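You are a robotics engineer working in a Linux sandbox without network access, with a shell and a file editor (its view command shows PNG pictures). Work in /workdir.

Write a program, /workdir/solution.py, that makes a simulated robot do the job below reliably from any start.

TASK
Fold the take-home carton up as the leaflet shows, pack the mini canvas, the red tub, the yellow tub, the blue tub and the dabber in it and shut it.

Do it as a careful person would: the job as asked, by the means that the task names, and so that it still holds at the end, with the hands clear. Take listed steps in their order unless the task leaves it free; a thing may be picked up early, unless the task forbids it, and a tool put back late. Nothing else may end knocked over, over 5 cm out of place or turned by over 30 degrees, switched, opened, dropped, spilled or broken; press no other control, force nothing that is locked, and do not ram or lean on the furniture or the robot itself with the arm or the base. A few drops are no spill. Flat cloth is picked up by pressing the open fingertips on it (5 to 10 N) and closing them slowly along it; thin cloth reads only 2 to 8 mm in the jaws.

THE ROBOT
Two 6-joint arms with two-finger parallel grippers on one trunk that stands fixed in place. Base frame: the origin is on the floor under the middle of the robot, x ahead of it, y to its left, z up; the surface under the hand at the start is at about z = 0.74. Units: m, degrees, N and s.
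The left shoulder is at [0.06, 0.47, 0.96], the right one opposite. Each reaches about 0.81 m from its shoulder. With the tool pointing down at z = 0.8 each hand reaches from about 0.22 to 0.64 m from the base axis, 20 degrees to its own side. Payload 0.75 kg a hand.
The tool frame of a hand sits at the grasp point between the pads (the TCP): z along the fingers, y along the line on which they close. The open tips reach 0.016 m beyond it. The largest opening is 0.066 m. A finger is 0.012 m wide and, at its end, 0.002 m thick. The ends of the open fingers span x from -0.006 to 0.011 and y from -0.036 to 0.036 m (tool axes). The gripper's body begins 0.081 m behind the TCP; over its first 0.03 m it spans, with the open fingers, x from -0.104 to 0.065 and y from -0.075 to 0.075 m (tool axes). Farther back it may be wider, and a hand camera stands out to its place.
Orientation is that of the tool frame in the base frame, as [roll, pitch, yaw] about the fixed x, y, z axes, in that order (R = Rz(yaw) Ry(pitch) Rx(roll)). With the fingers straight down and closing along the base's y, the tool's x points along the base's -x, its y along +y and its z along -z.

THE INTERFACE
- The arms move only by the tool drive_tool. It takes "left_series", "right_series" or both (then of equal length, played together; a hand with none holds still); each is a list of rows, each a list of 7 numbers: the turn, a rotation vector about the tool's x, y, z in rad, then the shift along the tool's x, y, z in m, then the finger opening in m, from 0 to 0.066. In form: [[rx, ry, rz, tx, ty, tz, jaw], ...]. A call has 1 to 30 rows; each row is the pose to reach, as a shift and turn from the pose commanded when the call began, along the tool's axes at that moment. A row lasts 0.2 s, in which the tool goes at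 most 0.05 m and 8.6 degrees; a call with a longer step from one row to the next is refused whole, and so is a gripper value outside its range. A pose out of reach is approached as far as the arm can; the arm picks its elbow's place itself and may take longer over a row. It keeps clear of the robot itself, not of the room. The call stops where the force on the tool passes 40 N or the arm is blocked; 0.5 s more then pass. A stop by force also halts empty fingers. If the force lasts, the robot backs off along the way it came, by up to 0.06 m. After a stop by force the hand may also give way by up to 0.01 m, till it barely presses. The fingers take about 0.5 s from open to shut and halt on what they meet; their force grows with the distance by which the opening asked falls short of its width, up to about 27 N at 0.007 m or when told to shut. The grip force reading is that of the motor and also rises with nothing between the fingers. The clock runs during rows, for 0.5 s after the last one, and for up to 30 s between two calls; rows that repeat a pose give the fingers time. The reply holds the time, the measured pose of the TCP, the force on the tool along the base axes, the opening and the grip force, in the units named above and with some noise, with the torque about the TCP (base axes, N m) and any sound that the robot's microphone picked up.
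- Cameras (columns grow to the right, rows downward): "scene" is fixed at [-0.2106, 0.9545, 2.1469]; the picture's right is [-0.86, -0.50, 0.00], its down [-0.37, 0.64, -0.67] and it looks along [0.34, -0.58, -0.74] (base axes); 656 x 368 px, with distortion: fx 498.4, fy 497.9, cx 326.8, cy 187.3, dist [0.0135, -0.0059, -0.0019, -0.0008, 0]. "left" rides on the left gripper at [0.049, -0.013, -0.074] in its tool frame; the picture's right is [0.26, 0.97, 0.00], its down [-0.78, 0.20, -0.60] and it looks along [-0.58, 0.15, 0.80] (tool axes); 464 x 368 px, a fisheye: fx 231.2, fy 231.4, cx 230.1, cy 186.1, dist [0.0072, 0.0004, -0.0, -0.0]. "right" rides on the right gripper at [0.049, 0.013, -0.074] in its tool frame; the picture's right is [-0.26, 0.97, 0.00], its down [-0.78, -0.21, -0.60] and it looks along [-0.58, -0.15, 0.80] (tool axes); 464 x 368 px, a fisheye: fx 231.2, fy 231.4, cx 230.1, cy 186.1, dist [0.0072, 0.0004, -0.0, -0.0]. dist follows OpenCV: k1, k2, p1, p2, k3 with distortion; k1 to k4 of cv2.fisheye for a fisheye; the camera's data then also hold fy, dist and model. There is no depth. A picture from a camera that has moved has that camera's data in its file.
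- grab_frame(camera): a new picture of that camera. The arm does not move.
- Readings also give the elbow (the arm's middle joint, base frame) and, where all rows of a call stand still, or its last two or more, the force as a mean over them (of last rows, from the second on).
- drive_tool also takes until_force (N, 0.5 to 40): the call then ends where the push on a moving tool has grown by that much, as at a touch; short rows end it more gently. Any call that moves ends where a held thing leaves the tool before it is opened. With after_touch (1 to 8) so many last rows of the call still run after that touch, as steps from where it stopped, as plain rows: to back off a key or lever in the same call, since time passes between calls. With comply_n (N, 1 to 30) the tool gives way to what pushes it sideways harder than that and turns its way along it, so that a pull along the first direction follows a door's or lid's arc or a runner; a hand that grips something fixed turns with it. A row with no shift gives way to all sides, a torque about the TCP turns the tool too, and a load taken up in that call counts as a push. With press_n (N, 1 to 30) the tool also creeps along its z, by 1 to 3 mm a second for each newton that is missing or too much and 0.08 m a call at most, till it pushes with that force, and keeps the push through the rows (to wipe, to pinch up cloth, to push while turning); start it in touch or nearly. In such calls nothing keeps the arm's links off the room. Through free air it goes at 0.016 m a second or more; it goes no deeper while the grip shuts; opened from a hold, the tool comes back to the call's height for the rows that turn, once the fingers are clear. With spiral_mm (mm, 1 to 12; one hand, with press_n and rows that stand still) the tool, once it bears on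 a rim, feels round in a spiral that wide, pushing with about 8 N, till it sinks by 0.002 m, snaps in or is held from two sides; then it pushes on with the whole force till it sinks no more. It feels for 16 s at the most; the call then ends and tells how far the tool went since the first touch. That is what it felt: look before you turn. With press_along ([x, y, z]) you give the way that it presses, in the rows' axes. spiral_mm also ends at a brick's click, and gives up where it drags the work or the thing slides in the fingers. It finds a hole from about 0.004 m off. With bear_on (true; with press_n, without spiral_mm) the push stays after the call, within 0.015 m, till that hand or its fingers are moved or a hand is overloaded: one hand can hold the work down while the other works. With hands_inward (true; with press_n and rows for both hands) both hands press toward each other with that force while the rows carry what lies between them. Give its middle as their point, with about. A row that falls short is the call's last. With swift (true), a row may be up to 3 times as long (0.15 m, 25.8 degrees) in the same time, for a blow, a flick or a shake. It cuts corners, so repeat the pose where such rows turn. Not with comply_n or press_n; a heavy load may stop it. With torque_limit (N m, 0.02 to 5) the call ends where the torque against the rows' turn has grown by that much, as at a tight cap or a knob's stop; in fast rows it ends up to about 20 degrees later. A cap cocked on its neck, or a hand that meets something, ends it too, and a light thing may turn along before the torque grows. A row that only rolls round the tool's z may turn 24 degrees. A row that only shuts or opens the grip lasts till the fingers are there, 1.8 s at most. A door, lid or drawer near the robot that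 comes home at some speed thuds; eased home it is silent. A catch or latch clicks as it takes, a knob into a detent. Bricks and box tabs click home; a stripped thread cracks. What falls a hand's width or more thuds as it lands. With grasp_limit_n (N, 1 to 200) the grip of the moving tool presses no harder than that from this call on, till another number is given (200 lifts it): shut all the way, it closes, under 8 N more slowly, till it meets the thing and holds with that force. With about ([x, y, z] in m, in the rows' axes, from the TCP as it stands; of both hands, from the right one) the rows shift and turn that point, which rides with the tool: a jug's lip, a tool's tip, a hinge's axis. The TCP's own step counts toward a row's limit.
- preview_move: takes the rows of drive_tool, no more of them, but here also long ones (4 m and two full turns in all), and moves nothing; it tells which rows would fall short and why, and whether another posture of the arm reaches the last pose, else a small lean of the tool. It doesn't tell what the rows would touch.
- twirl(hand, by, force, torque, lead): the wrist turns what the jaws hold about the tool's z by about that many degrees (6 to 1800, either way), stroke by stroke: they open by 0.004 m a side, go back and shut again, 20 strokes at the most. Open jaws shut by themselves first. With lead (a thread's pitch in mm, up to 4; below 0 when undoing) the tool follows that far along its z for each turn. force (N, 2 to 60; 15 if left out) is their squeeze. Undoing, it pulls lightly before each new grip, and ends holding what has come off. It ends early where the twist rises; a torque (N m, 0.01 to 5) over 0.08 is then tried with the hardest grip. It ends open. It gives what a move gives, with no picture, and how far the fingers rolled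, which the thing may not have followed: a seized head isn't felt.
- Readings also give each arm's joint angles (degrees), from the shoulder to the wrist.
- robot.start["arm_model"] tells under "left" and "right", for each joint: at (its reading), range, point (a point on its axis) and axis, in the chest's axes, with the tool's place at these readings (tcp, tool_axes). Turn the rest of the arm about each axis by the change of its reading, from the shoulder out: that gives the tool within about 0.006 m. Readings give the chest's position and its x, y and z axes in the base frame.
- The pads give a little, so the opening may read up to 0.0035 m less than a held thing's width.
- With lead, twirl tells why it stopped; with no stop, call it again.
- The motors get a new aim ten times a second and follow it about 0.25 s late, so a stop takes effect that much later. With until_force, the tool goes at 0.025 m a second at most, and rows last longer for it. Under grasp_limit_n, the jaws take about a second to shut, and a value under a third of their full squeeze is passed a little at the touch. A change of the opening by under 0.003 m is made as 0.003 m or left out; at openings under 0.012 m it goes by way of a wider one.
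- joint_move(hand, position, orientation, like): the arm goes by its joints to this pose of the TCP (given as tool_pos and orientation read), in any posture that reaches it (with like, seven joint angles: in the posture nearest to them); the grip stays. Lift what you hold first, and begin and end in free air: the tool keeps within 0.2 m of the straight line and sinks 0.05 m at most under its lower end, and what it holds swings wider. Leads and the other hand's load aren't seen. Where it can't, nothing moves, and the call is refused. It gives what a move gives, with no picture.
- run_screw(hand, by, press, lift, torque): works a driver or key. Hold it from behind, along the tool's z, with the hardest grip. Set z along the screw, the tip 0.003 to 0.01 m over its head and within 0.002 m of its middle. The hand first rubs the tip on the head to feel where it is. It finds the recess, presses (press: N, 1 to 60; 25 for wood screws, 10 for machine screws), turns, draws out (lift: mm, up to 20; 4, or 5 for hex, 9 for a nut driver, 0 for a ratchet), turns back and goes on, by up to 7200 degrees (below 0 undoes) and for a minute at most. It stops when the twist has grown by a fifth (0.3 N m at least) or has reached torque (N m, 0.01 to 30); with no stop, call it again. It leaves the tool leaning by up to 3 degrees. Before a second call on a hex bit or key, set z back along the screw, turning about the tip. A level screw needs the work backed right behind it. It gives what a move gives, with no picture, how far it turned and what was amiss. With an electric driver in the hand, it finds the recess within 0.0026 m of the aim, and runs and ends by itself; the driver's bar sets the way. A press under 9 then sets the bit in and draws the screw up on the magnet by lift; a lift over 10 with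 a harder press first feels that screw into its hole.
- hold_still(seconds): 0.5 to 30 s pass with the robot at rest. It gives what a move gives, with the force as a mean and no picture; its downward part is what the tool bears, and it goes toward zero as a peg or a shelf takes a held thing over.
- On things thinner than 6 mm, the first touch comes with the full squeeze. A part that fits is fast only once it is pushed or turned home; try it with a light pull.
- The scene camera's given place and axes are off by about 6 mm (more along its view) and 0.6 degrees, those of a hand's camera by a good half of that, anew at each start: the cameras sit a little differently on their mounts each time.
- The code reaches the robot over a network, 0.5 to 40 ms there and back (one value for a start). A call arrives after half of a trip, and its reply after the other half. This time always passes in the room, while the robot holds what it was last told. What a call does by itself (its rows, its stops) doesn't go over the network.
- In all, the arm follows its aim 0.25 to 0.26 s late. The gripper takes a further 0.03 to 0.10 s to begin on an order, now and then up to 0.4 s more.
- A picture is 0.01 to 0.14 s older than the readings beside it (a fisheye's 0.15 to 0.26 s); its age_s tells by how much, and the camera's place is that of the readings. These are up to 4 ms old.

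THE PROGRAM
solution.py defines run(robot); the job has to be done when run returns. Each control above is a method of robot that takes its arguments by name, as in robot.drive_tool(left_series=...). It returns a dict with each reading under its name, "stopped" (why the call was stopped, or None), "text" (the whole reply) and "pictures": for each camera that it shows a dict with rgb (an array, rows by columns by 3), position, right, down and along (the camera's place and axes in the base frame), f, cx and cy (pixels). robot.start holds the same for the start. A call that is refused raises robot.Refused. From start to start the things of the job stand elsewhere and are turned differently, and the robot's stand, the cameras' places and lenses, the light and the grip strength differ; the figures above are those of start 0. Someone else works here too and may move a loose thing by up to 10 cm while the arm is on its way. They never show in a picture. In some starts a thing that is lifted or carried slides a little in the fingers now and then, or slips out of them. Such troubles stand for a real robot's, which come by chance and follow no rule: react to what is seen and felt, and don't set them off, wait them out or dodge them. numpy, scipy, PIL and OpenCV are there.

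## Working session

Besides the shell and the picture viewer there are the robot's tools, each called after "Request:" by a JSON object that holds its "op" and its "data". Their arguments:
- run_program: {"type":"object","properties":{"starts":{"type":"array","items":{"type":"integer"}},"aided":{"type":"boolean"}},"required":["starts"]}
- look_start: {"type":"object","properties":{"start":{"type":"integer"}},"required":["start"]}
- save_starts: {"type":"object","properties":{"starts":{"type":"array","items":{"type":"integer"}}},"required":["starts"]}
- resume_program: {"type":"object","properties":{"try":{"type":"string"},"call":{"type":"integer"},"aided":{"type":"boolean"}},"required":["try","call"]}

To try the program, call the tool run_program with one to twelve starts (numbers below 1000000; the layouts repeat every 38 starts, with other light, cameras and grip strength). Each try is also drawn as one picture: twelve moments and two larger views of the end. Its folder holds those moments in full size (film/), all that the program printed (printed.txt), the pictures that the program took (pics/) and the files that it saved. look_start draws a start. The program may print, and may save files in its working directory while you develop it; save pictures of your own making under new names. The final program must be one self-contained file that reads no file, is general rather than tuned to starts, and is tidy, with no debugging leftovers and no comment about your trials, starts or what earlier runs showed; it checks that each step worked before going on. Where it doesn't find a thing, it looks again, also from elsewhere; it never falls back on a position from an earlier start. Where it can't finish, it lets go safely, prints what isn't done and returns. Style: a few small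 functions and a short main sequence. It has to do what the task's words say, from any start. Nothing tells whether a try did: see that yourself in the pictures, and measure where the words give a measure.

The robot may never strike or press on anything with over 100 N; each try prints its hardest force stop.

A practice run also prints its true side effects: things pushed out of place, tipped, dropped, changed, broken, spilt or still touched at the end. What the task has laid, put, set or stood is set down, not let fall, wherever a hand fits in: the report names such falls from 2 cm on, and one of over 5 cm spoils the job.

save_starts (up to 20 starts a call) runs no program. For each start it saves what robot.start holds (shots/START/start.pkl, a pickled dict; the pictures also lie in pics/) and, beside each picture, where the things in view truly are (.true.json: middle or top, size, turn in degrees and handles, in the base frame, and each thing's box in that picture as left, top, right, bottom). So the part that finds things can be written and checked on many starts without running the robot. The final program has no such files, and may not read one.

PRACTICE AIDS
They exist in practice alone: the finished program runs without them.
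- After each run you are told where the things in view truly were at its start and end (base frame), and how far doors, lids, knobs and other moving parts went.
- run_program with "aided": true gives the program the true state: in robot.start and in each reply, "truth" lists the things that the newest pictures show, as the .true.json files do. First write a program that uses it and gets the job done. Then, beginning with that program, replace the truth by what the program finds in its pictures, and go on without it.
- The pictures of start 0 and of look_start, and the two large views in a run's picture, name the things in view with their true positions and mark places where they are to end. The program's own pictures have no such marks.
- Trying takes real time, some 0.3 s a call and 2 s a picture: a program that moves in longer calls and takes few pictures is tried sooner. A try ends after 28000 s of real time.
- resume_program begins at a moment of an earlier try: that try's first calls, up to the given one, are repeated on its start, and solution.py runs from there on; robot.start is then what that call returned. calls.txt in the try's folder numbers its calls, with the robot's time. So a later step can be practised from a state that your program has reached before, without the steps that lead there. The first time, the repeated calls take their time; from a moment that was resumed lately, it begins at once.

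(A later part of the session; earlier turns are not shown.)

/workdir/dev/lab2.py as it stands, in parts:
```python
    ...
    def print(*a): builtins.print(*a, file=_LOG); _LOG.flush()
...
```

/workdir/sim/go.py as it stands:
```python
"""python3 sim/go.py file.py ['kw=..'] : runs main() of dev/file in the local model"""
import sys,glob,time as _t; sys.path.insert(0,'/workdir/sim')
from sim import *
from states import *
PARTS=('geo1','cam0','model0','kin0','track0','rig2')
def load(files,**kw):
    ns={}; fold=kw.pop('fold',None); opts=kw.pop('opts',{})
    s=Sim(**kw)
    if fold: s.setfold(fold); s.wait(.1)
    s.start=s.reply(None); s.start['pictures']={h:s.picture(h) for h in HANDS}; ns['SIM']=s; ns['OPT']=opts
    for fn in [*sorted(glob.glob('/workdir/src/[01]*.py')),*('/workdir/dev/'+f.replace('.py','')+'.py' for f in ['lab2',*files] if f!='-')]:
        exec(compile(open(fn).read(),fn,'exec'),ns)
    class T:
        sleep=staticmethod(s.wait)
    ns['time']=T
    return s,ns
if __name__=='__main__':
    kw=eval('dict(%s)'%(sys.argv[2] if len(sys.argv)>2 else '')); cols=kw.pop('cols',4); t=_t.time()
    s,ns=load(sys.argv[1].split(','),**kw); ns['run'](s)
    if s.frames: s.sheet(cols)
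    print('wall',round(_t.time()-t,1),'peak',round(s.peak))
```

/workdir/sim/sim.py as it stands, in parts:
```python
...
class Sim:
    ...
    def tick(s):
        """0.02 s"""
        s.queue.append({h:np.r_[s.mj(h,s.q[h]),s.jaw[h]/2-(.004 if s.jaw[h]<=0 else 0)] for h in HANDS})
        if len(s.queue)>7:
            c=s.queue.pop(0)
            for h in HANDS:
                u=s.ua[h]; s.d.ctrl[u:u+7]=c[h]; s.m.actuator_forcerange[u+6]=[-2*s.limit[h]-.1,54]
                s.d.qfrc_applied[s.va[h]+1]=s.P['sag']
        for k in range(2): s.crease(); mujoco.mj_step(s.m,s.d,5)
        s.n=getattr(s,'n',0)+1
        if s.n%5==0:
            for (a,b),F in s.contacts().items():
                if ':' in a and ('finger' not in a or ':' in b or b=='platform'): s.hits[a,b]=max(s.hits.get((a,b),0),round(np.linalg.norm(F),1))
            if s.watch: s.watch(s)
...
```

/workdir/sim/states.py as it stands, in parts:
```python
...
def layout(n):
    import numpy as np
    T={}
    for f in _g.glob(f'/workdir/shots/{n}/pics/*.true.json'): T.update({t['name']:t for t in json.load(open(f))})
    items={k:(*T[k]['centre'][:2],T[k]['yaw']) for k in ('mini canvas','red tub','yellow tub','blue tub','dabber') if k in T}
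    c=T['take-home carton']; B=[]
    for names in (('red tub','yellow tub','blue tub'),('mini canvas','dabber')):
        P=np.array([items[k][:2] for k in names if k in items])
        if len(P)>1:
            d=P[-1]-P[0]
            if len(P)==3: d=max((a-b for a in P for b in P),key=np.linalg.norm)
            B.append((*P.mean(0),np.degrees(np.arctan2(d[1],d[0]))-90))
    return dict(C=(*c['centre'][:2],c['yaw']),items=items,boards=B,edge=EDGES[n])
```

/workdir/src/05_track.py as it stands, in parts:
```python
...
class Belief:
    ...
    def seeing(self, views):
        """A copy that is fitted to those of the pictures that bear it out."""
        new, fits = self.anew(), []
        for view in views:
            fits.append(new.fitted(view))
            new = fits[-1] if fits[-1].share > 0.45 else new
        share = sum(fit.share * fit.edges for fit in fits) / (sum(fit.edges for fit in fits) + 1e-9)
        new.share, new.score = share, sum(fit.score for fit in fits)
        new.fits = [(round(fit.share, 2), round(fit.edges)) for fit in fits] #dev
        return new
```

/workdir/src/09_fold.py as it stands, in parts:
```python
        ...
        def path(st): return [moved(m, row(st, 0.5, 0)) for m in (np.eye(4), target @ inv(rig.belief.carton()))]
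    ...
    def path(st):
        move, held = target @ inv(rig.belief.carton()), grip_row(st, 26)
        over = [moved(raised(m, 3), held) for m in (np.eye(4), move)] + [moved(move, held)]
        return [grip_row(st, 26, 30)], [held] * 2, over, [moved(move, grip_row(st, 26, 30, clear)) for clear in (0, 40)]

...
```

```bash
cd /workdir; sed -i "s/for t in json.load(open(f))})/for t in json.load(open(f))['things']})/" sim/states.py; python3 -c "
import sys; sys.path.insert(0,'sim')
from states import *
for n in range(20): L=layout(n); print(n,len(L['items']),len(L['boards']),end=' | ')
"; timeout 560 python3 -u sim/go.py - "**layout(8),off=1,mu_f=.7,mu_c=.45,opts=dict(log=0)" 2>&1 | cut -c1-200 | head -150
```

```text
0 5 2 | 1 5 2 | 2 5 2 | 3 5 2 | 4 5 2 | 5 5 2 | 6 5 2 | 7 5 2 | 8 5 2 | 9 5 2 | 10 5 2 | 11 5 2 | 12 5 2 | 13 5 2 | 14 5 2 | 15 5 2 | 16 5 2 | 17 5 2 | 18 5 2 | 19 5 2 |  see 6 lrlr 0.91 [(np.float64(0.93), 200), (np.float64(0.93), 230), (np.float64(0.88), 57), (np.float64(0.91), 74)] 
 board 0.56 [0.412 0.41 ] 162 edge 0.266
 board 0.54 [ 0.548 -0.358] 0 edge 0.266
== mark 6 sideR
 here -2.3; (0,0,0) 6.4
MOVE slide [ 0.395 -0.075] 0
 stances front r along 95 lean 0 tilt 0 side -1 score 14.4; back l along -104 lean 0 tilt 0 side 1 score 14.5;
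 see 9 rl 0.93 [(np.float64(0.89), 92), (np.float64(0.93), 180)] 
 see 16 lr 0.95 [(np.float64(0.96), 232), (np.float64(0.95), 123)] 
  -> 16 t=11 [ 0.393 -0.072] 0
== mark 16 sideR
ACT sideR tip_up 5.3
 stances sideL r along -30 lean 0 tilt -7 side 1 score 5.3; sideR l along 75 lean -30 tilt 15 side -1 score 13.0;
 see 19 rl 0.94 [(np.float64(0.93), 223), (np.float64(0.94), 126)] 
 see 24 r 0.93 [(np.float64(0.93), 222)] 
 see 27 r 0.92 [(np.float64(0.92), 183)] 
   !! hits 33 {('left:rail', 'lid'): np.float64(1.3)}
   !! hits 34 {('left:rail', 'lid'): np.float64(1.4)}
 see 38 lr 0.95 [(np.float64(0.95), 171), (np.float64(0.95), 241)] 
  -> 38 t=30 [ 0.4   -0.078] 3 sideR=9(10)
== mark 38 sideR
ACT sideR scoop 6.6
 stances sideR r along -60 lean 16 tilt -7 side -1 score 6.6; sideR l along 40 lean -30 tilt 0 side -1 score 14.0;
 see 41 rl 0.94 [(np.float64(0.93), 153), (np.float64(0.94), 166)] 
 see 46 r 0.91 [(np.float64(0.91), 152)] 
 see 56 lr 0.94 [(np.float64(0.95), 236), (np.float64(0.94), 164)] 
  -> 56 t=47 [ 0.402 -0.079] 4 sideR=47(47)
== mark 56 sideR
ACT sideR lay 6.9
 stances sideR r along -60 lean 8 tilt 0 side 1 score 6.9; sideR l along 60 lean -30 tilt 0 side -1 score 13.0;
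 see 59 rl 0.95 [(np.float64(0.95), 127), (np.float64(0.95), 126)] 
 see 64 r 0.96 [(np.float64(0.96), 127)] 
 see 75 lr 0.95 [(np.float64(0.95), 198), (np.float64(0.95), 141)] bearR-8
  -> 75 t=68 [ 0.402 -0.079] 4 sideR=78(78) bearR=-8(-0)
== mark 75 sideR
ACT sideR lay 4.4
 stances sideR r along -60 lean 18 tilt -10 side 1 score 4.4; sideR l along 60 lean -15 tilt 0 side -1 score 13.4;
 see 78 rl 0.94 [(np.float64(0.95), 126), (np.float64(0.94), 143)] bearR-8
 see 83 r 0.96 [(np.float64(0.96), 126)] bearR-8
 see 93 lr 0.95 [(np.float64(0.95), 182), (np.float64(0.95), 157)] bearR-8
  -> 93 t=86 [ 0.402 -0.08 ] 4 bearR=-8(-0)
DONE sideR 86
== mark 93 sideL
ACT sideL rock 8.9
 stances sideR r along -55 lean 18 tilt 0 side 1 score 10.4; sideL l along 75 lean 0 tilt 0 side -1 score 13.4;
 see 96 rl 0.88 [(np.float64(0.84), 178), (np.float64(0.88), 226)] bearR-8
 see 101 r 0.85 [(np.float64(0.85), 170)] bearR-8
 see 110 lr 0.93 [(np.float64(0.9), 253), (np.float64(0.93), 209)] bearR-7
  -> 110 t=104 [ 0.403 -0.079] 4 sideL=12(12) bearR=-7(-0)
== mark 110 sideL
ACT sideL scoop 8.3
 stances sideL r along -60 lean 0 tilt -7 side -1 score 8.3; sideL l along 40 lean 42 tilt 0 side -1 score 12.8;
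 see 113 rl 0.90 [(np.float64(0.96), 128), (np.float64(0.9), 170)] bearR-7
 see 118 r 0.96 [(np.float64(0.96), 128)] bearR-7
 see 127 lr 0.90 [(np.float64(0.85), 201), (np.float64(0.9), 167)] bearR-7
  -> 127 t=120 [ 0.404 -0.081] 4 sideL=48(49) bearR=-7(-0)
== mark 127 sideL
ACT sideL lay 5.7
 stances sideL r along -60 lean -18 tilt 0 side -1 score 5.7; sideL l along 40 lean 42 tilt 0 side -1 score 13.6;
 see 130 rl 0.87 [(np.float64(0.9), 80), (np.float64(0.87), 168)] bearR-7
 see 135 r 0.85 [(np.float64(0.85), 81)] bearR-7
 see 145 lr 0.87 [(np.float64(0.83), 199), (np.float64(0.87), 112)] bearL-8 bearR-7
  -> 145 t=138 [ 0.405 -0.082] 4 sideL=79(79) bearL=-8(-0) bearR=-7(-0)
== mark 145 sideL
ACT sideL lay 5.3
 stances sideL r along -40 lean -30 tilt 0 side -1 score 5.3; sideL l along 60 lean 30 tilt 0 side -1 score 12.9;
 see 148 rl 0.88 [(np.float64(0.94), 118), (np.float64(0.88), 173)] bearL-8 bearR-6
 see 153 r 0.93 [(np.float64(0.93), 118)] bearL-8 bearR-6
 see 162 lr 0.87 [(np.float64(0.82), 188), (np.float64(0.87), 137)] bearL-8 bearR-6
  -> 162 t=156 [ 0.405 -0.082] 4 bearL=-8(-0) bearR=-6(-0)
DONE sideL 156
== mark 162 fearR
ACT fearR fold_ear 9.5
 stances sideR r along -93 lean 8 tilt 0 side 1 score 9.5; sideR l along 56 lean -30 tilt 12 side -1 score 10.8;
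 see 165 rl 0.93 [(np.float64(0.91), 163), (np.float64(0.93), 151)] bearL-8
 see 170 r 0.89 [(np.float64(0.89), 161)] bearL-8
 see 179 lr 0.95 [(np.float64(0.95), 226), (np.float64(0.95), 183)] bearL-8
  -> 179 t=172 [ 0.405 -0.083] 4 bearL=-8(-0) fearR=91(91) bearR=-0(-0)
DONE fearR 172
== mark 179 fearL
ACT fearL fold_ear 6.2
 stances sideL r along -93 lean -30 tilt 0 side -1 score 6.2; sideL l along 56 lean 15 tilt 12 side 1 score 13.2;
 see 182 rl 0.94 [(np.float64(0.91), 53), (np.float64(0.94), 149)] 
 see 187 r 0.91 [(np.float64(0.91), 53)] 
 see 196 lr 0.94 [(np.float64(0.95), 146), (np.float64(0.94), 160)] 
  -> 196 t=188 [ 0.407 -0.081] 5 fearL=90(90) bearL=-0(-0)
DONE fearL 188
== mark 196 bearR
ACT bearR fold_ear 4.2
 stances sideR l along 93 lean -42 tilt 0 side -1 score 4.2; sideR r along -56 lean 0 tilt 0 side 1 score 14.4;
 see 199 lr 0.90 [(np.float64(0.87), 185), (np.float64(0.9), 164)] 
 see 204 l 0.87 [(np.float64(0.87), 174)] 
 see 214 lr 0.94 [(np.float64(0.92), 287), (np.float64(0.94), 196)] 
  -> 214 t=205 [ 0.407 -0.081] 5 bearR=96(96)
DONE bearR 205
== mark 214 bearL
ACT bearL fold_ear 1.6
 stances sideL l along 93 lean 8 tilt 0 side 1 score 1.6; sideL r along -75 lean -15 tilt 0 side -1 score 13.1;
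 see 217 lr 0.91 [(np.float64(0.84), 92), (np.float64(0.91), 150)] 
 see 223 l 0.29 [(np.float64(0.29), 93)] sideL+6 fearL+48
 see 233 lr 0.90 [(np.float64(0.96), 171), (np.float64(0.9), 154)] fearL+21
WRONG 233 {'fearL': 21}
  -> 233 t=223 [ 0.41  -0.093] 5 fearL=88(66) bearL=49(49)
== mark 233 bearL
ACT bearL fold_ear 6.7
 stances sideL l along 93 lean 18 tilt -8 side -1 score 6.7; sideL r along -75 lean 0 tilt 12 side -1 score 12.6;
 see 236 lr 0.82 [(np.float64(0.82), 213), (np.float64(0.82), 133)] fearL+21
WRONG 236 {'fearL': 21}
 see 241 l 0.88 [(np.float64(0.88), 191)] fearL+24
WRONG 241 {'fearL': 24}
 see 250 lr 0.87 [(np.float64(0.88), 230), (np.float64(0.87), 146)] fearL+20
  -> 250 t=240 [ 0.413 -0.094] 4 fearL=86(66) bearL=97(96)
DONE bearL 240
== mark 250 front
ACT front rock 3.3
 stances sideL l along 45 lean 30 tilt 0 side -1 score 3.3; front r along 0 lean 0 tilt 0 side -1 score 14.1;
 see 253 lr 0.87 [(np.float64(0.85), 170), (np.float64(0.87), 152)] fearL+19
 see 258 l 0.84 [(np.float64(0.84), 159)] fearL+19
 see 266 lr 0.85 [(np.float64(0.83), 206), (np.float64(0.85), 169)] fearL+22
WRONG 266 {'fearL': 22}
  -> 266 t=256 [ 0.412 -0.095] 4 front=11(10) fearL=89(66)
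== mark 266 front
ACT front roll_front 5.0
 stances front r along 0 lean 0 tilt 0 side -1 score 5.0; front l along 20 lean 0 tilt 30 side -1 score 10.5;
 see 269 rl 0.73 [(np.float64(0.61), 187), (np.float64(0.73), 163)] fearL+22
WRONG 269 {'fearL': 22}
 see 274 r 0.60 [(np.float64(0.6), 164)] fearL+22
WRONG 274 {'fearL': 22}
   !! 283 force
UPSET 283 force
 see 289 lr 0.81 [(np.float64(0.89), 190), (np.float64(0.81), 187)] inner-12 fearL+10
  -> 289 t=277 [ 0.409 -0.035] 5 front=47(46) top=23(24) inner=11(23) fearL=86(77)
== mark 289 front
 here -2.6; (0,0,0) -2.7 (-1,0,0) -2.7 (0,-1,0) -2.7 (0,0,-1) -2.7 (0,0,1) -2.6 (-1,0,1) -2.7 (0,-1,1) -2.7 (0,1,1) -2.6 (0,1,0) -2.6 (-1,1,1) -2.6
ACT front roll_front -2.6
 stances front r along 0 lean 8 tilt 0 side -1 score -2.6; front l along 20 lean 0 tilt 30 side -1 score 8.0;
 see 292 rl 0.82 [(np.float64(0.79), 166), (np.float64(0.82), 170)] inner-4 fearL+10
 see 297 r 0.77 [(np.float64(0.77), 145)] fearL+10
 see 315 r 0.62 [(np.float64(0.62), 171)] front+9 top+19 inner-40 fearL+10 mm+13
WRONG 315 {'inner': -40}
 see 318 lr 0.77 [(np.float64(0.93), 211), (np.float64(0.77), 171)] front+4 top+23 inner-28 fearL+10 fearR+4
WRONG 318 {'top': 23, 'inner': -28}
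  -> 318 t=305 [ 0.407 -0.041] 4 top=50(26) inner=38(66) fearL=87(77)
== mark 318 front
ACT front roll_front 3.4
 stances front r along 0 lean -8 tilt 0 side -1 score 3.4; front l along 20 lean -15 tilt 30 side -1 score 7.9;
 see 321 rl 0.81 [(np.float64(0.75), 240), (np.float64(0.81), 228)] top+22 inner-26 fearL+9 fearR+4
WRONG 321 {'top': 22, 'inner': -26}
 see 326 r 0.26 [(np.float64(0.26), 226)] top+22 inner-26 fearL+9 fearR+4 mm+9
 see 342 r 0.78 [(np.float64(0.78), 172)] front+38 top+65 inner+26 sideL+9 fearL+13 mm+14
```

```bash
cd /workdir; sed -i 's/new.fits = \[(round(fit.share, 2), round(fit.edges)) for fit in fits\]/new.fits = " ".join(f"{fit.share:.2f}x{fit.edges:.0f}" for fit in fits)/' src/05_track.py; sed -i 's/round(np.linalg.norm(F),1))/round(float(np.linalg.norm(F)),1))/' sim/sim.py
timeout 560 python3 -u sim/go.py - "C=(.412,-.095,4),edge=.268,off=1,mu_f=.7,mu_c=.45,cols=5,fold=dict(E(78,90),fearL=66,front=11),opts=dict(log=1,touch=1,first=6,upto='wingL',view=dict(az=-20,el=30,width=.35,at=(0,-80,30)))" 2>&1 | cut -c1-220 | head -70
```

```text
 see 3 lr 0.81 0.85x152 0.81x177 bearL+15 fearR+15 bearR+16
== mark 3 front
ACT front roll_front 10.4
 stances front r along 0 lean -18 tilt 0 side -1 score 10.6; front l along -40 lean 0 tilt 15 side -1 score 10.4;
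 see 6 rl 0.75 0.77x242 0.75x218 bearL+16 fearR+15 bearR+16
 see 11 r 0.79 0.79x223 bearL+16 fearR+14 bearR+16
 #14 over | r [-0 -180  45] e[4 -6 1] F[4 -1 -7] gap 0.0/16 | hold 25 | front=24 top=8 inner=7 sideL=78 fearL=66 bearL=46 sideR=71 fearR=50 bearR=46 | [0.412, -0.095, 0.741] 4 0
       l:m>base[1,-2,-24] r:p>inner[1,3,0] front>fearR[0,0,1]
 #15 over | r [-2 -125  79] e[2 1 2] F[-2 -5 1] gap 0.0/17 | hold 25 | front=65 top=12 sideL=76 fearL=82 fearR=80 | [0.412, -0.095, 0.741] 4 0
       l:m>base[1,-3,-24] r:m>inner[-2,2,0] front>fearR[0,0,1]
 #16 over | r [-5 -110  58] e[-0 4 1] F[0 -2 6] gap 43.7/0 | hold 25 | front=88 top=10 inner=5 fearL=89 sideR=76 fearR=89 | [0.412, -0.095, 0.741] 4 0
       l:m>base[1,-3,-24] r:p>inner[0,2,-2]
 #17 over | r [-6 -99 56] e[-1 -7 -5] F[-4 -9 5] gap 42.7/0 | hold 25 | front=92 top=18 inner=10 fearL=95 fearR=95 | [0.412, -0.095, 0.741] 4 0
       l:m>base[1,-3,-23] r:p>inner[0,6,0] front>fearL[0,2,0] front>fearR[0,4,0]
 #18 over | r [-5 -86 54] e[0 -3 0] F[-1 -5 -2] gap 43.6/0 | hold 25 | top=39 inner=15 sideL=78 fearL=101 sideR=79 fearR=100 | [0.412, -0.095, 0.741] 4 0
       l:m>base[1,-3,-24] r:p>inner[0,5,-3] front>fearL[-1,2,0] front>fearR[1,3,0] inner>fearL[0,0,-2] inner>fearR[0,0,-2]
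 #19 over | r [-5 -84 52] e[0 3 3] F[0 -1 1] gap 31.4/3 | hold 25 | top=59 inner=17 sideL=84 sideR=84 | [0.412, -0.095, 0.741] 4 0
       l:m>base[1,-2,-25] r:p>inner[0,-1,-7] r:m>front[0,2,1] inner>fearL[-1,0,-1] inner>fearR[1,1,-2]
 #20 over | r [-5 -82 39] e[0 1 2] F[-3 -5 12] gap 31.1/0 | hold 25 | top=94 inner=21 sideL=90 fearL=90 sideR=90 fearR=90 | [0.412, -0.094, 0.741] 4 0
       l:m>base[1,-3,-26] r:p>inner[0,1,-7] r:m>front[0,1,-1] front>fearL[0,1,0] front>fearR[1,4,0] top>fearL[0,-1,-4] top>fearR[-1,-2,-4]
 #21 over | r [-6 -82  9] e[-1 0 -5] F[-2 -4 9] gap 31.2/5 | hold 25 | front=88 top=88 inner=62 | [0.412, -0.095, 0.741] 4 0
       l:m>base[1,-3,-25] r:p>inner[-1,-4,0] r:m>front[-1,5,-3] inner>fearL[0,-2,-2] inner>fearR[0,-1,-2]
 #22 over | r [-6 -82  7] e[-1 0 3] F[-4 -5 10] gap 31.1/4 | hold 25 | | [0.412, -0.095, 0.741] 4 0
       l:m>base[1,-2,-23] r:p>inner[0,-3,-1] r:m>front[0,5,-3] top>fearL[0,0,-1] inner>fearL[0,-2,-2] inner>fearR[0,-1,-2]
 #23 pinch | r [-6 -89  4] e[-1 1 0] F[3 4 -4] gap 17.6/6 | hold 25 | top=78 inner=91 | [0.413, -0.095, 0.741] 4 0
       l:m>base[1,-2,-23] r:p>base[0,-1,-3] r:p>inner[0,-6,1] r:m>front[0,6,0] base>inner[0,1,5] front>fearR[0,1,0] inner>fearL[0,-3,-1] inner>fearR[0,-3,-1]
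 #24 jaw 12.9 | r [-6 -90  4] e[-1 1 0] F[3 4 -4] gap 15.9/12 | hold 25 | top=75 inner=96 | [0.413, -0.095, 0.741] 4 0
       l:m>base[1,-2,-23] r:p>base[0,-2,-3] r:p>inner[0,-10,1] r:m>front[0,11,0] base>inner[0,4,8] front>fearR[0,1,0] inner>fearL[0,-3,0] inner>fearR[0,-3,0]
 #25 jaw 9.8 | r [-6 -91  4] e[-1 0 0] F[3 3 -4] gap 13.0/12 | hold 25 | top=71 inner=104 | [0.413, -0.095, 0.741] 4 0
       l:m>base[1,-2,-23] r:p>base[0,-2,-3] r:p>inner[0,-10,1] r:m>front[0,12,0] base>inner[0,5,10] front>fearR[0,1,0] inner>fearL[0,-3,0] inner>fearR[0,-3,0]
 #26 jaw 6.7 | r [-6 -94  4] e[-1 -0 0] F[3 3 -4] gap 8.5/7 | hold 25 | top=76 | [0.413, -0.095, 0.741] 4 0
       l:m>base[1,-2,-22] r:p>base[0,0,-5] r:p>inner[0,-7,2] r:m>front[0,7,0] front>fearR[0,1,0] top>fearL[0,0,-2] top>fearR[0,0,-2] inner>fearL[0,-4,-2] inner>fearR[0,-4,-2]
 #27 jaw 8.9 | r [-6 -93  4] e[-1 -0 0] F[3 3 -4] gap 9.0/0 | hold 25 | top=79 inner=102 | [0.413, -0.095, 0.741] 4 0
       l:m>base[1,-2,-23] r:p>base[1,2,-4] r:p>inner[0,-3,2] top>fearL[0,0,-2] top>fearR[0,0,-2] inner>fearL[0,-2,-1] inner>fearR[0,-2,-1]
 #28 jaw 5.7 | r [-6 -94  4] e[-1 -0 0] F[3 3 -4] gap 8.3/10 | hold 25 | top=81 | [0.413, -0.095, 0.741] 4 0
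       l:m>base[1,-2,-23] r:p>base[0,1,-3] r:p>inner[0,-12,5] r:m>front[0,10,-3] front>fearL[0,1,0] front>fearR[0,1,0] inner>fearL[0,-6,0] inner>fearR[0,-6,0]
   !! 29 heard: click, click
 #29 jaw 8.9 | r [-5 -94  4] e[-1 -1 0] F[3 3 -4] gap 9.0/0 | hold 25 | front=90 top=90 inner=91 | [0.413, -0.095, 0.741] 4 0
       l:m>base[1,-1,-23] r:p>base[1,0,-1] r:p>inner[0,-1,0] top>fearL[0,0,-1]
 #30 up | r [-4 -94 89] e[1 -1 0] F[-0 1 -6] gap 66.0/0 | hold 24 | | [0.413, -0.095, 0.741] 4 0
       l:m>base[1,-1,-23] top>fearL[0,0,-1] top>fearR[0,0,-1]
 see 31 r 0.89 0.89x125 top+6 fearL+6 bearL+16 fearR+5 bearR+16
 see 41 lr 0.80 0.76x241 0.80x102 top+5 fearL+7 bearL+15 fearR+6 bearR+16
  -> 41 t=37 [ 0.411 -0.096] 4 front=92(90) top=95(90) inner=87(90) sideL=91(90) fearL=96(90) bearL=61(46) sideR=90(90) fearR=96(90) bearR=62(46)
DONE front 37
== mark 41 end
wall 14.7 peak 26
```

```bash
cd /workdir; grep -n "def roll_front" -B32 -A42 dev/act11.py
```

```text
288-    holder.lift()
289-
290-def lip_point(name, wall, lip, short, off=0.):
291-    """A place short of the inner wall's or the lid's end, as outward + i upward from the wall's foot."""
292-    top, length = (SPAN['top'], SPAN['inner']) if name == 'front' else (0, SPAN['lid'])
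293-    return SPAN[name] * way(wall) + top * way(wall + lip / 2) + (length - short - 1j * off) * way(wall + lip)
294-
295-def front_angles(rig):
296-    angles = rig.belief.angles(); return angles['front'], angles['top'] + angles['inner']
297-
298-
299-def lip_row(st, wall, lip, overlap, tilt, gap, inward, down, back=0.):
300-    """The inner fingertip on the outside of the inner wall; the outer one by gap behind the front wall, or beside it."""
301-    face = 112 + tilt; edge = lip_point(st.name, wall, lip, 0, 1.4)
302-    slope = max(wall + lip, face); p = edge - min(overlap, (edge.imag - 2) / max(sind(slope), 0.01)) * way(slope) + back
303-    gap = 0 if gap < 0 else np.clip(gap + (1.4 + (p * way(-wall)).imag) / sind(wall - tilt), 0, 64)
304-    return st.row(-1, p.real, p.imag - 1.4, gap, tilt, np.array([-inward, 0, -down]))
305-
306-#        wall, lip, overlap, tilt, gap, inward, down
307-ROLL = [(30, 12, 16, -38, -1, 0, 0), (44, 26, 16, -38, -1, 1, 0), (54, 42, 16, -42, -1, 1.5, 0), (60, 60, 16, -48, -1, 2, 1), (62, 72, 15, -50, 8, 2, 1),
308-        (72, 64, 14, -52, 0, 3, 1), (82, 56, 13, -54, 0, 3, 1), (89, 52, 13, -54, 0, 3, 1), (90, 65, 16, -46, 0, 2, 3), (89, 80, 19, -38, 0, 0, 4), (88, 92, 24, -30, 0, 0, 5),
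309-        (89, 108, 25, -18, 0, 0, 7), (90, 125, 17, -6, 0, 1, 6)]
310-def roll_path(st, wall, lip):
311-    """The inner finger turns the lip over, the outer one stands the wall up, and the inner one rolls the lip down inside and hooks its edge."""
312-    if lip < 60:
313-        rows = [lip_row(st, *r) for r in [(wall, lip, 16, -38, -1, 0, 0, back) for back in (10, 0)] + [r for r in ROLL if r[0] + r[1] > min(wall + lip + 10, 125)]]
314-    else:
315-        behind = [(27 - 5j) * way(wall) + 40 * way(45), (27 - 5j) * way(wall)] + [(27 - 1.4j) * way(w) for w in (68, 80, 90)]
316-        rows = [st.row(1, p.real, p.imag, 66, -45, -push * X) for p, push in zip(behind, (0, 0, 3, 5, 6.5))] + [lip_row(st, 90, lip + more, 34, -48, 0, 6, down) for more, down in ((-14, 0), (5, 7))]
317-        rows += [lip_row(st, *r) for r in ROLL[-2:]]
318-    return rows + [st.row(-1, -29.6, z, 31, push=np.array([-1, 0, -down]), jaw=30) for z, down in ((20, 6), (10, 6), (1, 4), (0, 3))]
319-
320:def roll_front(rig, hand):
321-    arm = rig.arm[hand]; path = lambda s: roll_path(s, *front_angles(rig))
322-    st, holder = pair(rig, 'front', path, hand, [0], ('front', [0, -20, 20, -40, 40], 150), leans=(-18, -8, 0, 8))
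323-    st.approach(path(st)[0]); st.look('front')
324-    over = path(st); st.enter(over[0]); astride = lambda z, gap, down=0, jaw=None: st.row(0, -3.4, z, gap, push=-down * Z, jaw=jaw)
325-    holder.work(over[1:], 2, 'over')
326-    squeeze = lambda jaw: holder.work([st.row(1, 1.4, 0, max(9.6, arm.gap * 1000 - 3), push=-2 * Z, jaw=jaw)] * 2, tag=f'jaw {jaw:.1f}', grasp_limit_n=200)
327-    holder.work([st.row(1, 1.4, 0, jaw, push=-2 * Z) for jaw in (25, 20, 16)], tag='pinch')
328-    while arm.gap > 0.0091 and arm.jaw > 0.002: squeeze(arm.jaw * 1000 - 3.1)
329-    tight = min(8.6, arm.gap * 1000)
330-    for more in OPT.get('wig', (0.4, -2.8, 0.4)): squeeze(tight + more)
331-    holder.work([astride(0, 14, 2), astride(0, 24, 2), astride(4, 24), astride(50, 30), astride(80, 40)], tag='up'); st.look('up')
332-    if sum(front_angles(rig)) > 255:
333-        st.enter(astride(58, 0)); holder.work([astride(49, 0, 4)], tag='touch'); bear(rig, {hand: astride(48, 0, 1)}, 30)
334-        rig.snap(hand); rig.state('pressed', st.hand) #dev
335-        holder.work([astride(50, 0), astride(85, 0)], tag='back'); st.look('rolled')
336-    rig.state('rolled', st.hand) #dev
337-    holder.lift()
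338-
339-def lift_lid(rig, top=62):
340-    """Takes the near wing and lifts the lid by it, so that it stays off the table."""
341-    def path(st):
342-        angle = rig.belief.angles()['wingL']; held = grip_row(st, 20, angle)
343-        arc = lambda *angles: [swung(rig, 'back', held, a, .6) for a in angles]
344-        return [grip_row(st, 20, angle, 30)], [held] * 2, arc(*np.linspace(5, top, 9), top * .7, top * .4), [swung(rig, 'back', grip_row(st, 20, angle, 30, c), top * .4, .6) for c in (0, 0, 50)]
345-    st, holder = pair(rig, 'wingL', lambda s: sum(path(s), []), 'left', [190], ('sideL', [-30, -10], 91), later=dict(back=90, lid=45), leans=(-25, -15, 15, 25))
346-    st.approach(path(st)[0][0]); st.look('lid'); first, grip, up, off = path(st); st.enter(first[0])
347-    holder.work(grip, grasp_limit_n=10, tag='grip'); holder.work(up, 99, 'lid'); holder.work(off); st.look('lifted')
348-    rig.state('lifted', st.hand) #dev
349-    return holder
350-
351-RAISE = [(30, 20, 22, -45, -1, .5, 0), (55, 12, 22, -45, -1, .5, 0), (72, 10, 30, -48, -1, .5, 0), (78, 10, 100, -50, -1, .5, 0)]
352-UPRIGHT = [(78, 5, 160, -55, -1, 1, 0), (78, 0, 197, -55, -1, 2, 0), (90, 0, 197, -55, -1, 4, 0)]
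353-SHUT = [(88, 12, 100, -50, -1, 1.5, 0), (88, 28, 100, -48, -1, 1.5, .5), (88, 42, 110, -45, -1, 1.2, 1.3), (88, 55, 128, -34, 8, 1.2, 2.3), (89, 64, 133, -26, 3, .8, 2.9), (89, 70, 134, -21, 1, .8, 3.1)]
354-def lid_angles(rig): return [rig.belief.angles()[n] for n in ('back', 'lid')]
355-
356-def lid_path(st, rest):
357-    """The shut fingers get under the lid's end, raise it, and slide down its outside."""
358-    wall, lid = lid_angles(st.rig)
359-    return [lip_row(st, *r) for r in [(wall, lid, 22, -45, -1, 0, 0, back) for back in (18, 0)] + [r for r in RAISE + rest if r[0] + r[1] > wall + lid + 8]]
360-
361-def raise_back(rig, holder):
362-    st = choose(rig, 'back', lambda s: lid_path(s, UPRIGHT), 'left', [0], leans=(-30, -18, -8, 0, 8, 18, 30), beside=[holder.row()[0]], later=dict(back=90, lid=90))
```

```bash
cd /workdir; cat scratch/tk.py; ls -la runs/03[0-7]*/log.pkl | awk '{print $5,$9}'
```

```text
import sys,pickle,os,glob; sys.path.insert(0,'/workdir/scratch'); from rd import rd
os.environ['OMP_NUM_THREADS']=os.environ['OPENBLAS_NUM_THREADS']='1'
OPT=eval('dict(%s)'%os.environ.get('OPT',''))
for f in ('geo1','cam0','model0','kin0','view0','track1'): exec(open('/workdir/dev/'+f+'.py').read())
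np.set_printoptions(suppress=True,linewidth=200); cv2.setNumThreads(1)
def belief(e):
    B=Belief.__new__(Belief); B.__dict__.update(pickle.loads(e['belief'])); return B
def gap_of(e):
    if 'gap' in e: return e['gap']
    c=Cam(e['pic']); g=e['pic']['rgb'].max(2).astype(float); best=[]
    for gap in np.arange(0,.067,.002):
        p=np.array([(3,s*(gap*500+y),z) for s in(-1,1) for y,z in((2.5,10),(4,4),(5,-2))])/1000; uv=c.project(p,e['mount']).round().astype(int)
        q=np.array([(-6,s*(gap*500-1.5),z) for s in(-1,1) for z in(12,6)])/1000; w=c.project(q,e['mount']).round().astype(int)
        best.append((g[uv[:,1],uv[:,0]].mean()-.1*np.minimum(g[w[:,1],w[:,0]],120).mean()*(gap>.006)-8*(gap<=.006)-2*(gap==0),gap))
    return min(best)[1]
def view(e): return View(e['pic'],e['cam'],e['read'],e['q'],gap_of(e),e['mount'])
def overlay(e,B,tag='',sc=1.):
    im=e['pic']['rgb'][:,:,::-1].copy(); im[view(e).blind>0,0]=110; im=cv2.resize(im,None,fx=sc,fy=sc,interpolation=cv2.INTER_CUBIC)
    if hasattr(B,'debug'):
        uv,n,kind,hidden,total,r=B.debug
        for p,k,h,t in zip(uv,kind,hidden,total):
            c=(120,60,60) if h else ((0,200,0) if k<2 else (200,200,0)) if t>.15 else (0,0,255) if k<2 else (0,140,255)
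            cv2.circle(im,tuple(((p+.5)*sc).astype(int).tolist()),1,c,-1)
    im=cv2.rotate(im,cv2.ROTATE_180); cv2.putText(im,tag,(4,14),0,.5,(0,255,255),1); return im
def sheet(ims,cols):
    while len(ims)%cols: ims.append(ims[0]*0)
    cv2.imwrite('/workdir/scratch/a.png',np.vstack([np.hstack(ims[i:i+cols]) for i in range(0,len(ims),cols)]))
def cases(run):
    T={}
    for i,e in enumerate(rd(run)):
        e.setdefault('truth',{})
        if 'belief' in e:
            e['i']=i; e['run']=run; B=belief(e); e['stale']=B.angles()
            for n in HINGES:
                if n in e['truth']: B.expect(n,e['truth'][n]['now'],1.)
            e['B']=B; yield e
if __name__=='__main__':
    ims=[]
    for a in sys.argv[1:]:
        run,*idx=a.split(':'); out=[]
        for e in cases(run):
            if idx and str(e['i']) not in idx[0].split(','): continue
            B=e['B']; B.shaken(.003,1); t=time.time(); N=B.fitted(view(e)); out.append(f"{e['i']}{e['cam'][0]}:{e['tag']} {N.share:.2f}")
            if idx: ims.append(overlay(e,N,out[-1]))
        print(run,' '.join(out),round(time.time()-t,2))
    if ims: sheet(ims,3)
49734645 runs/030_start11/log.pkl
36144419 runs/030_start15/log.pkl
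37192860 runs/030_start18/log.pkl
7859535 runs/030_start8/log.pkl
37251541 runs/031_start1/log.pkl
45536754 runs/031_start10/log.pkl
59199644 runs/031_start15/log.pkl
39375709 runs/031_start18/log.pkl
24152572 runs/031_start8/log.pkl
34534920 runs/032_start1/log.pkl
35574396 runs/032_start10/log.pkl
52944422 runs/032_start11/log.pkl
46738126 runs/032_start14/log.pkl
35629092 runs/032_start15/log.pkl
51350375 runs/032_start18/log.pkl
74794712 runs/032_start8/log.pkl
34008891 runs/032_start9/log.pkl
13040363 runs/033_start8/log.pkl
24756420 runs/034_start8/log.pkl
6735820 runs/035_start8/log.pkl
```

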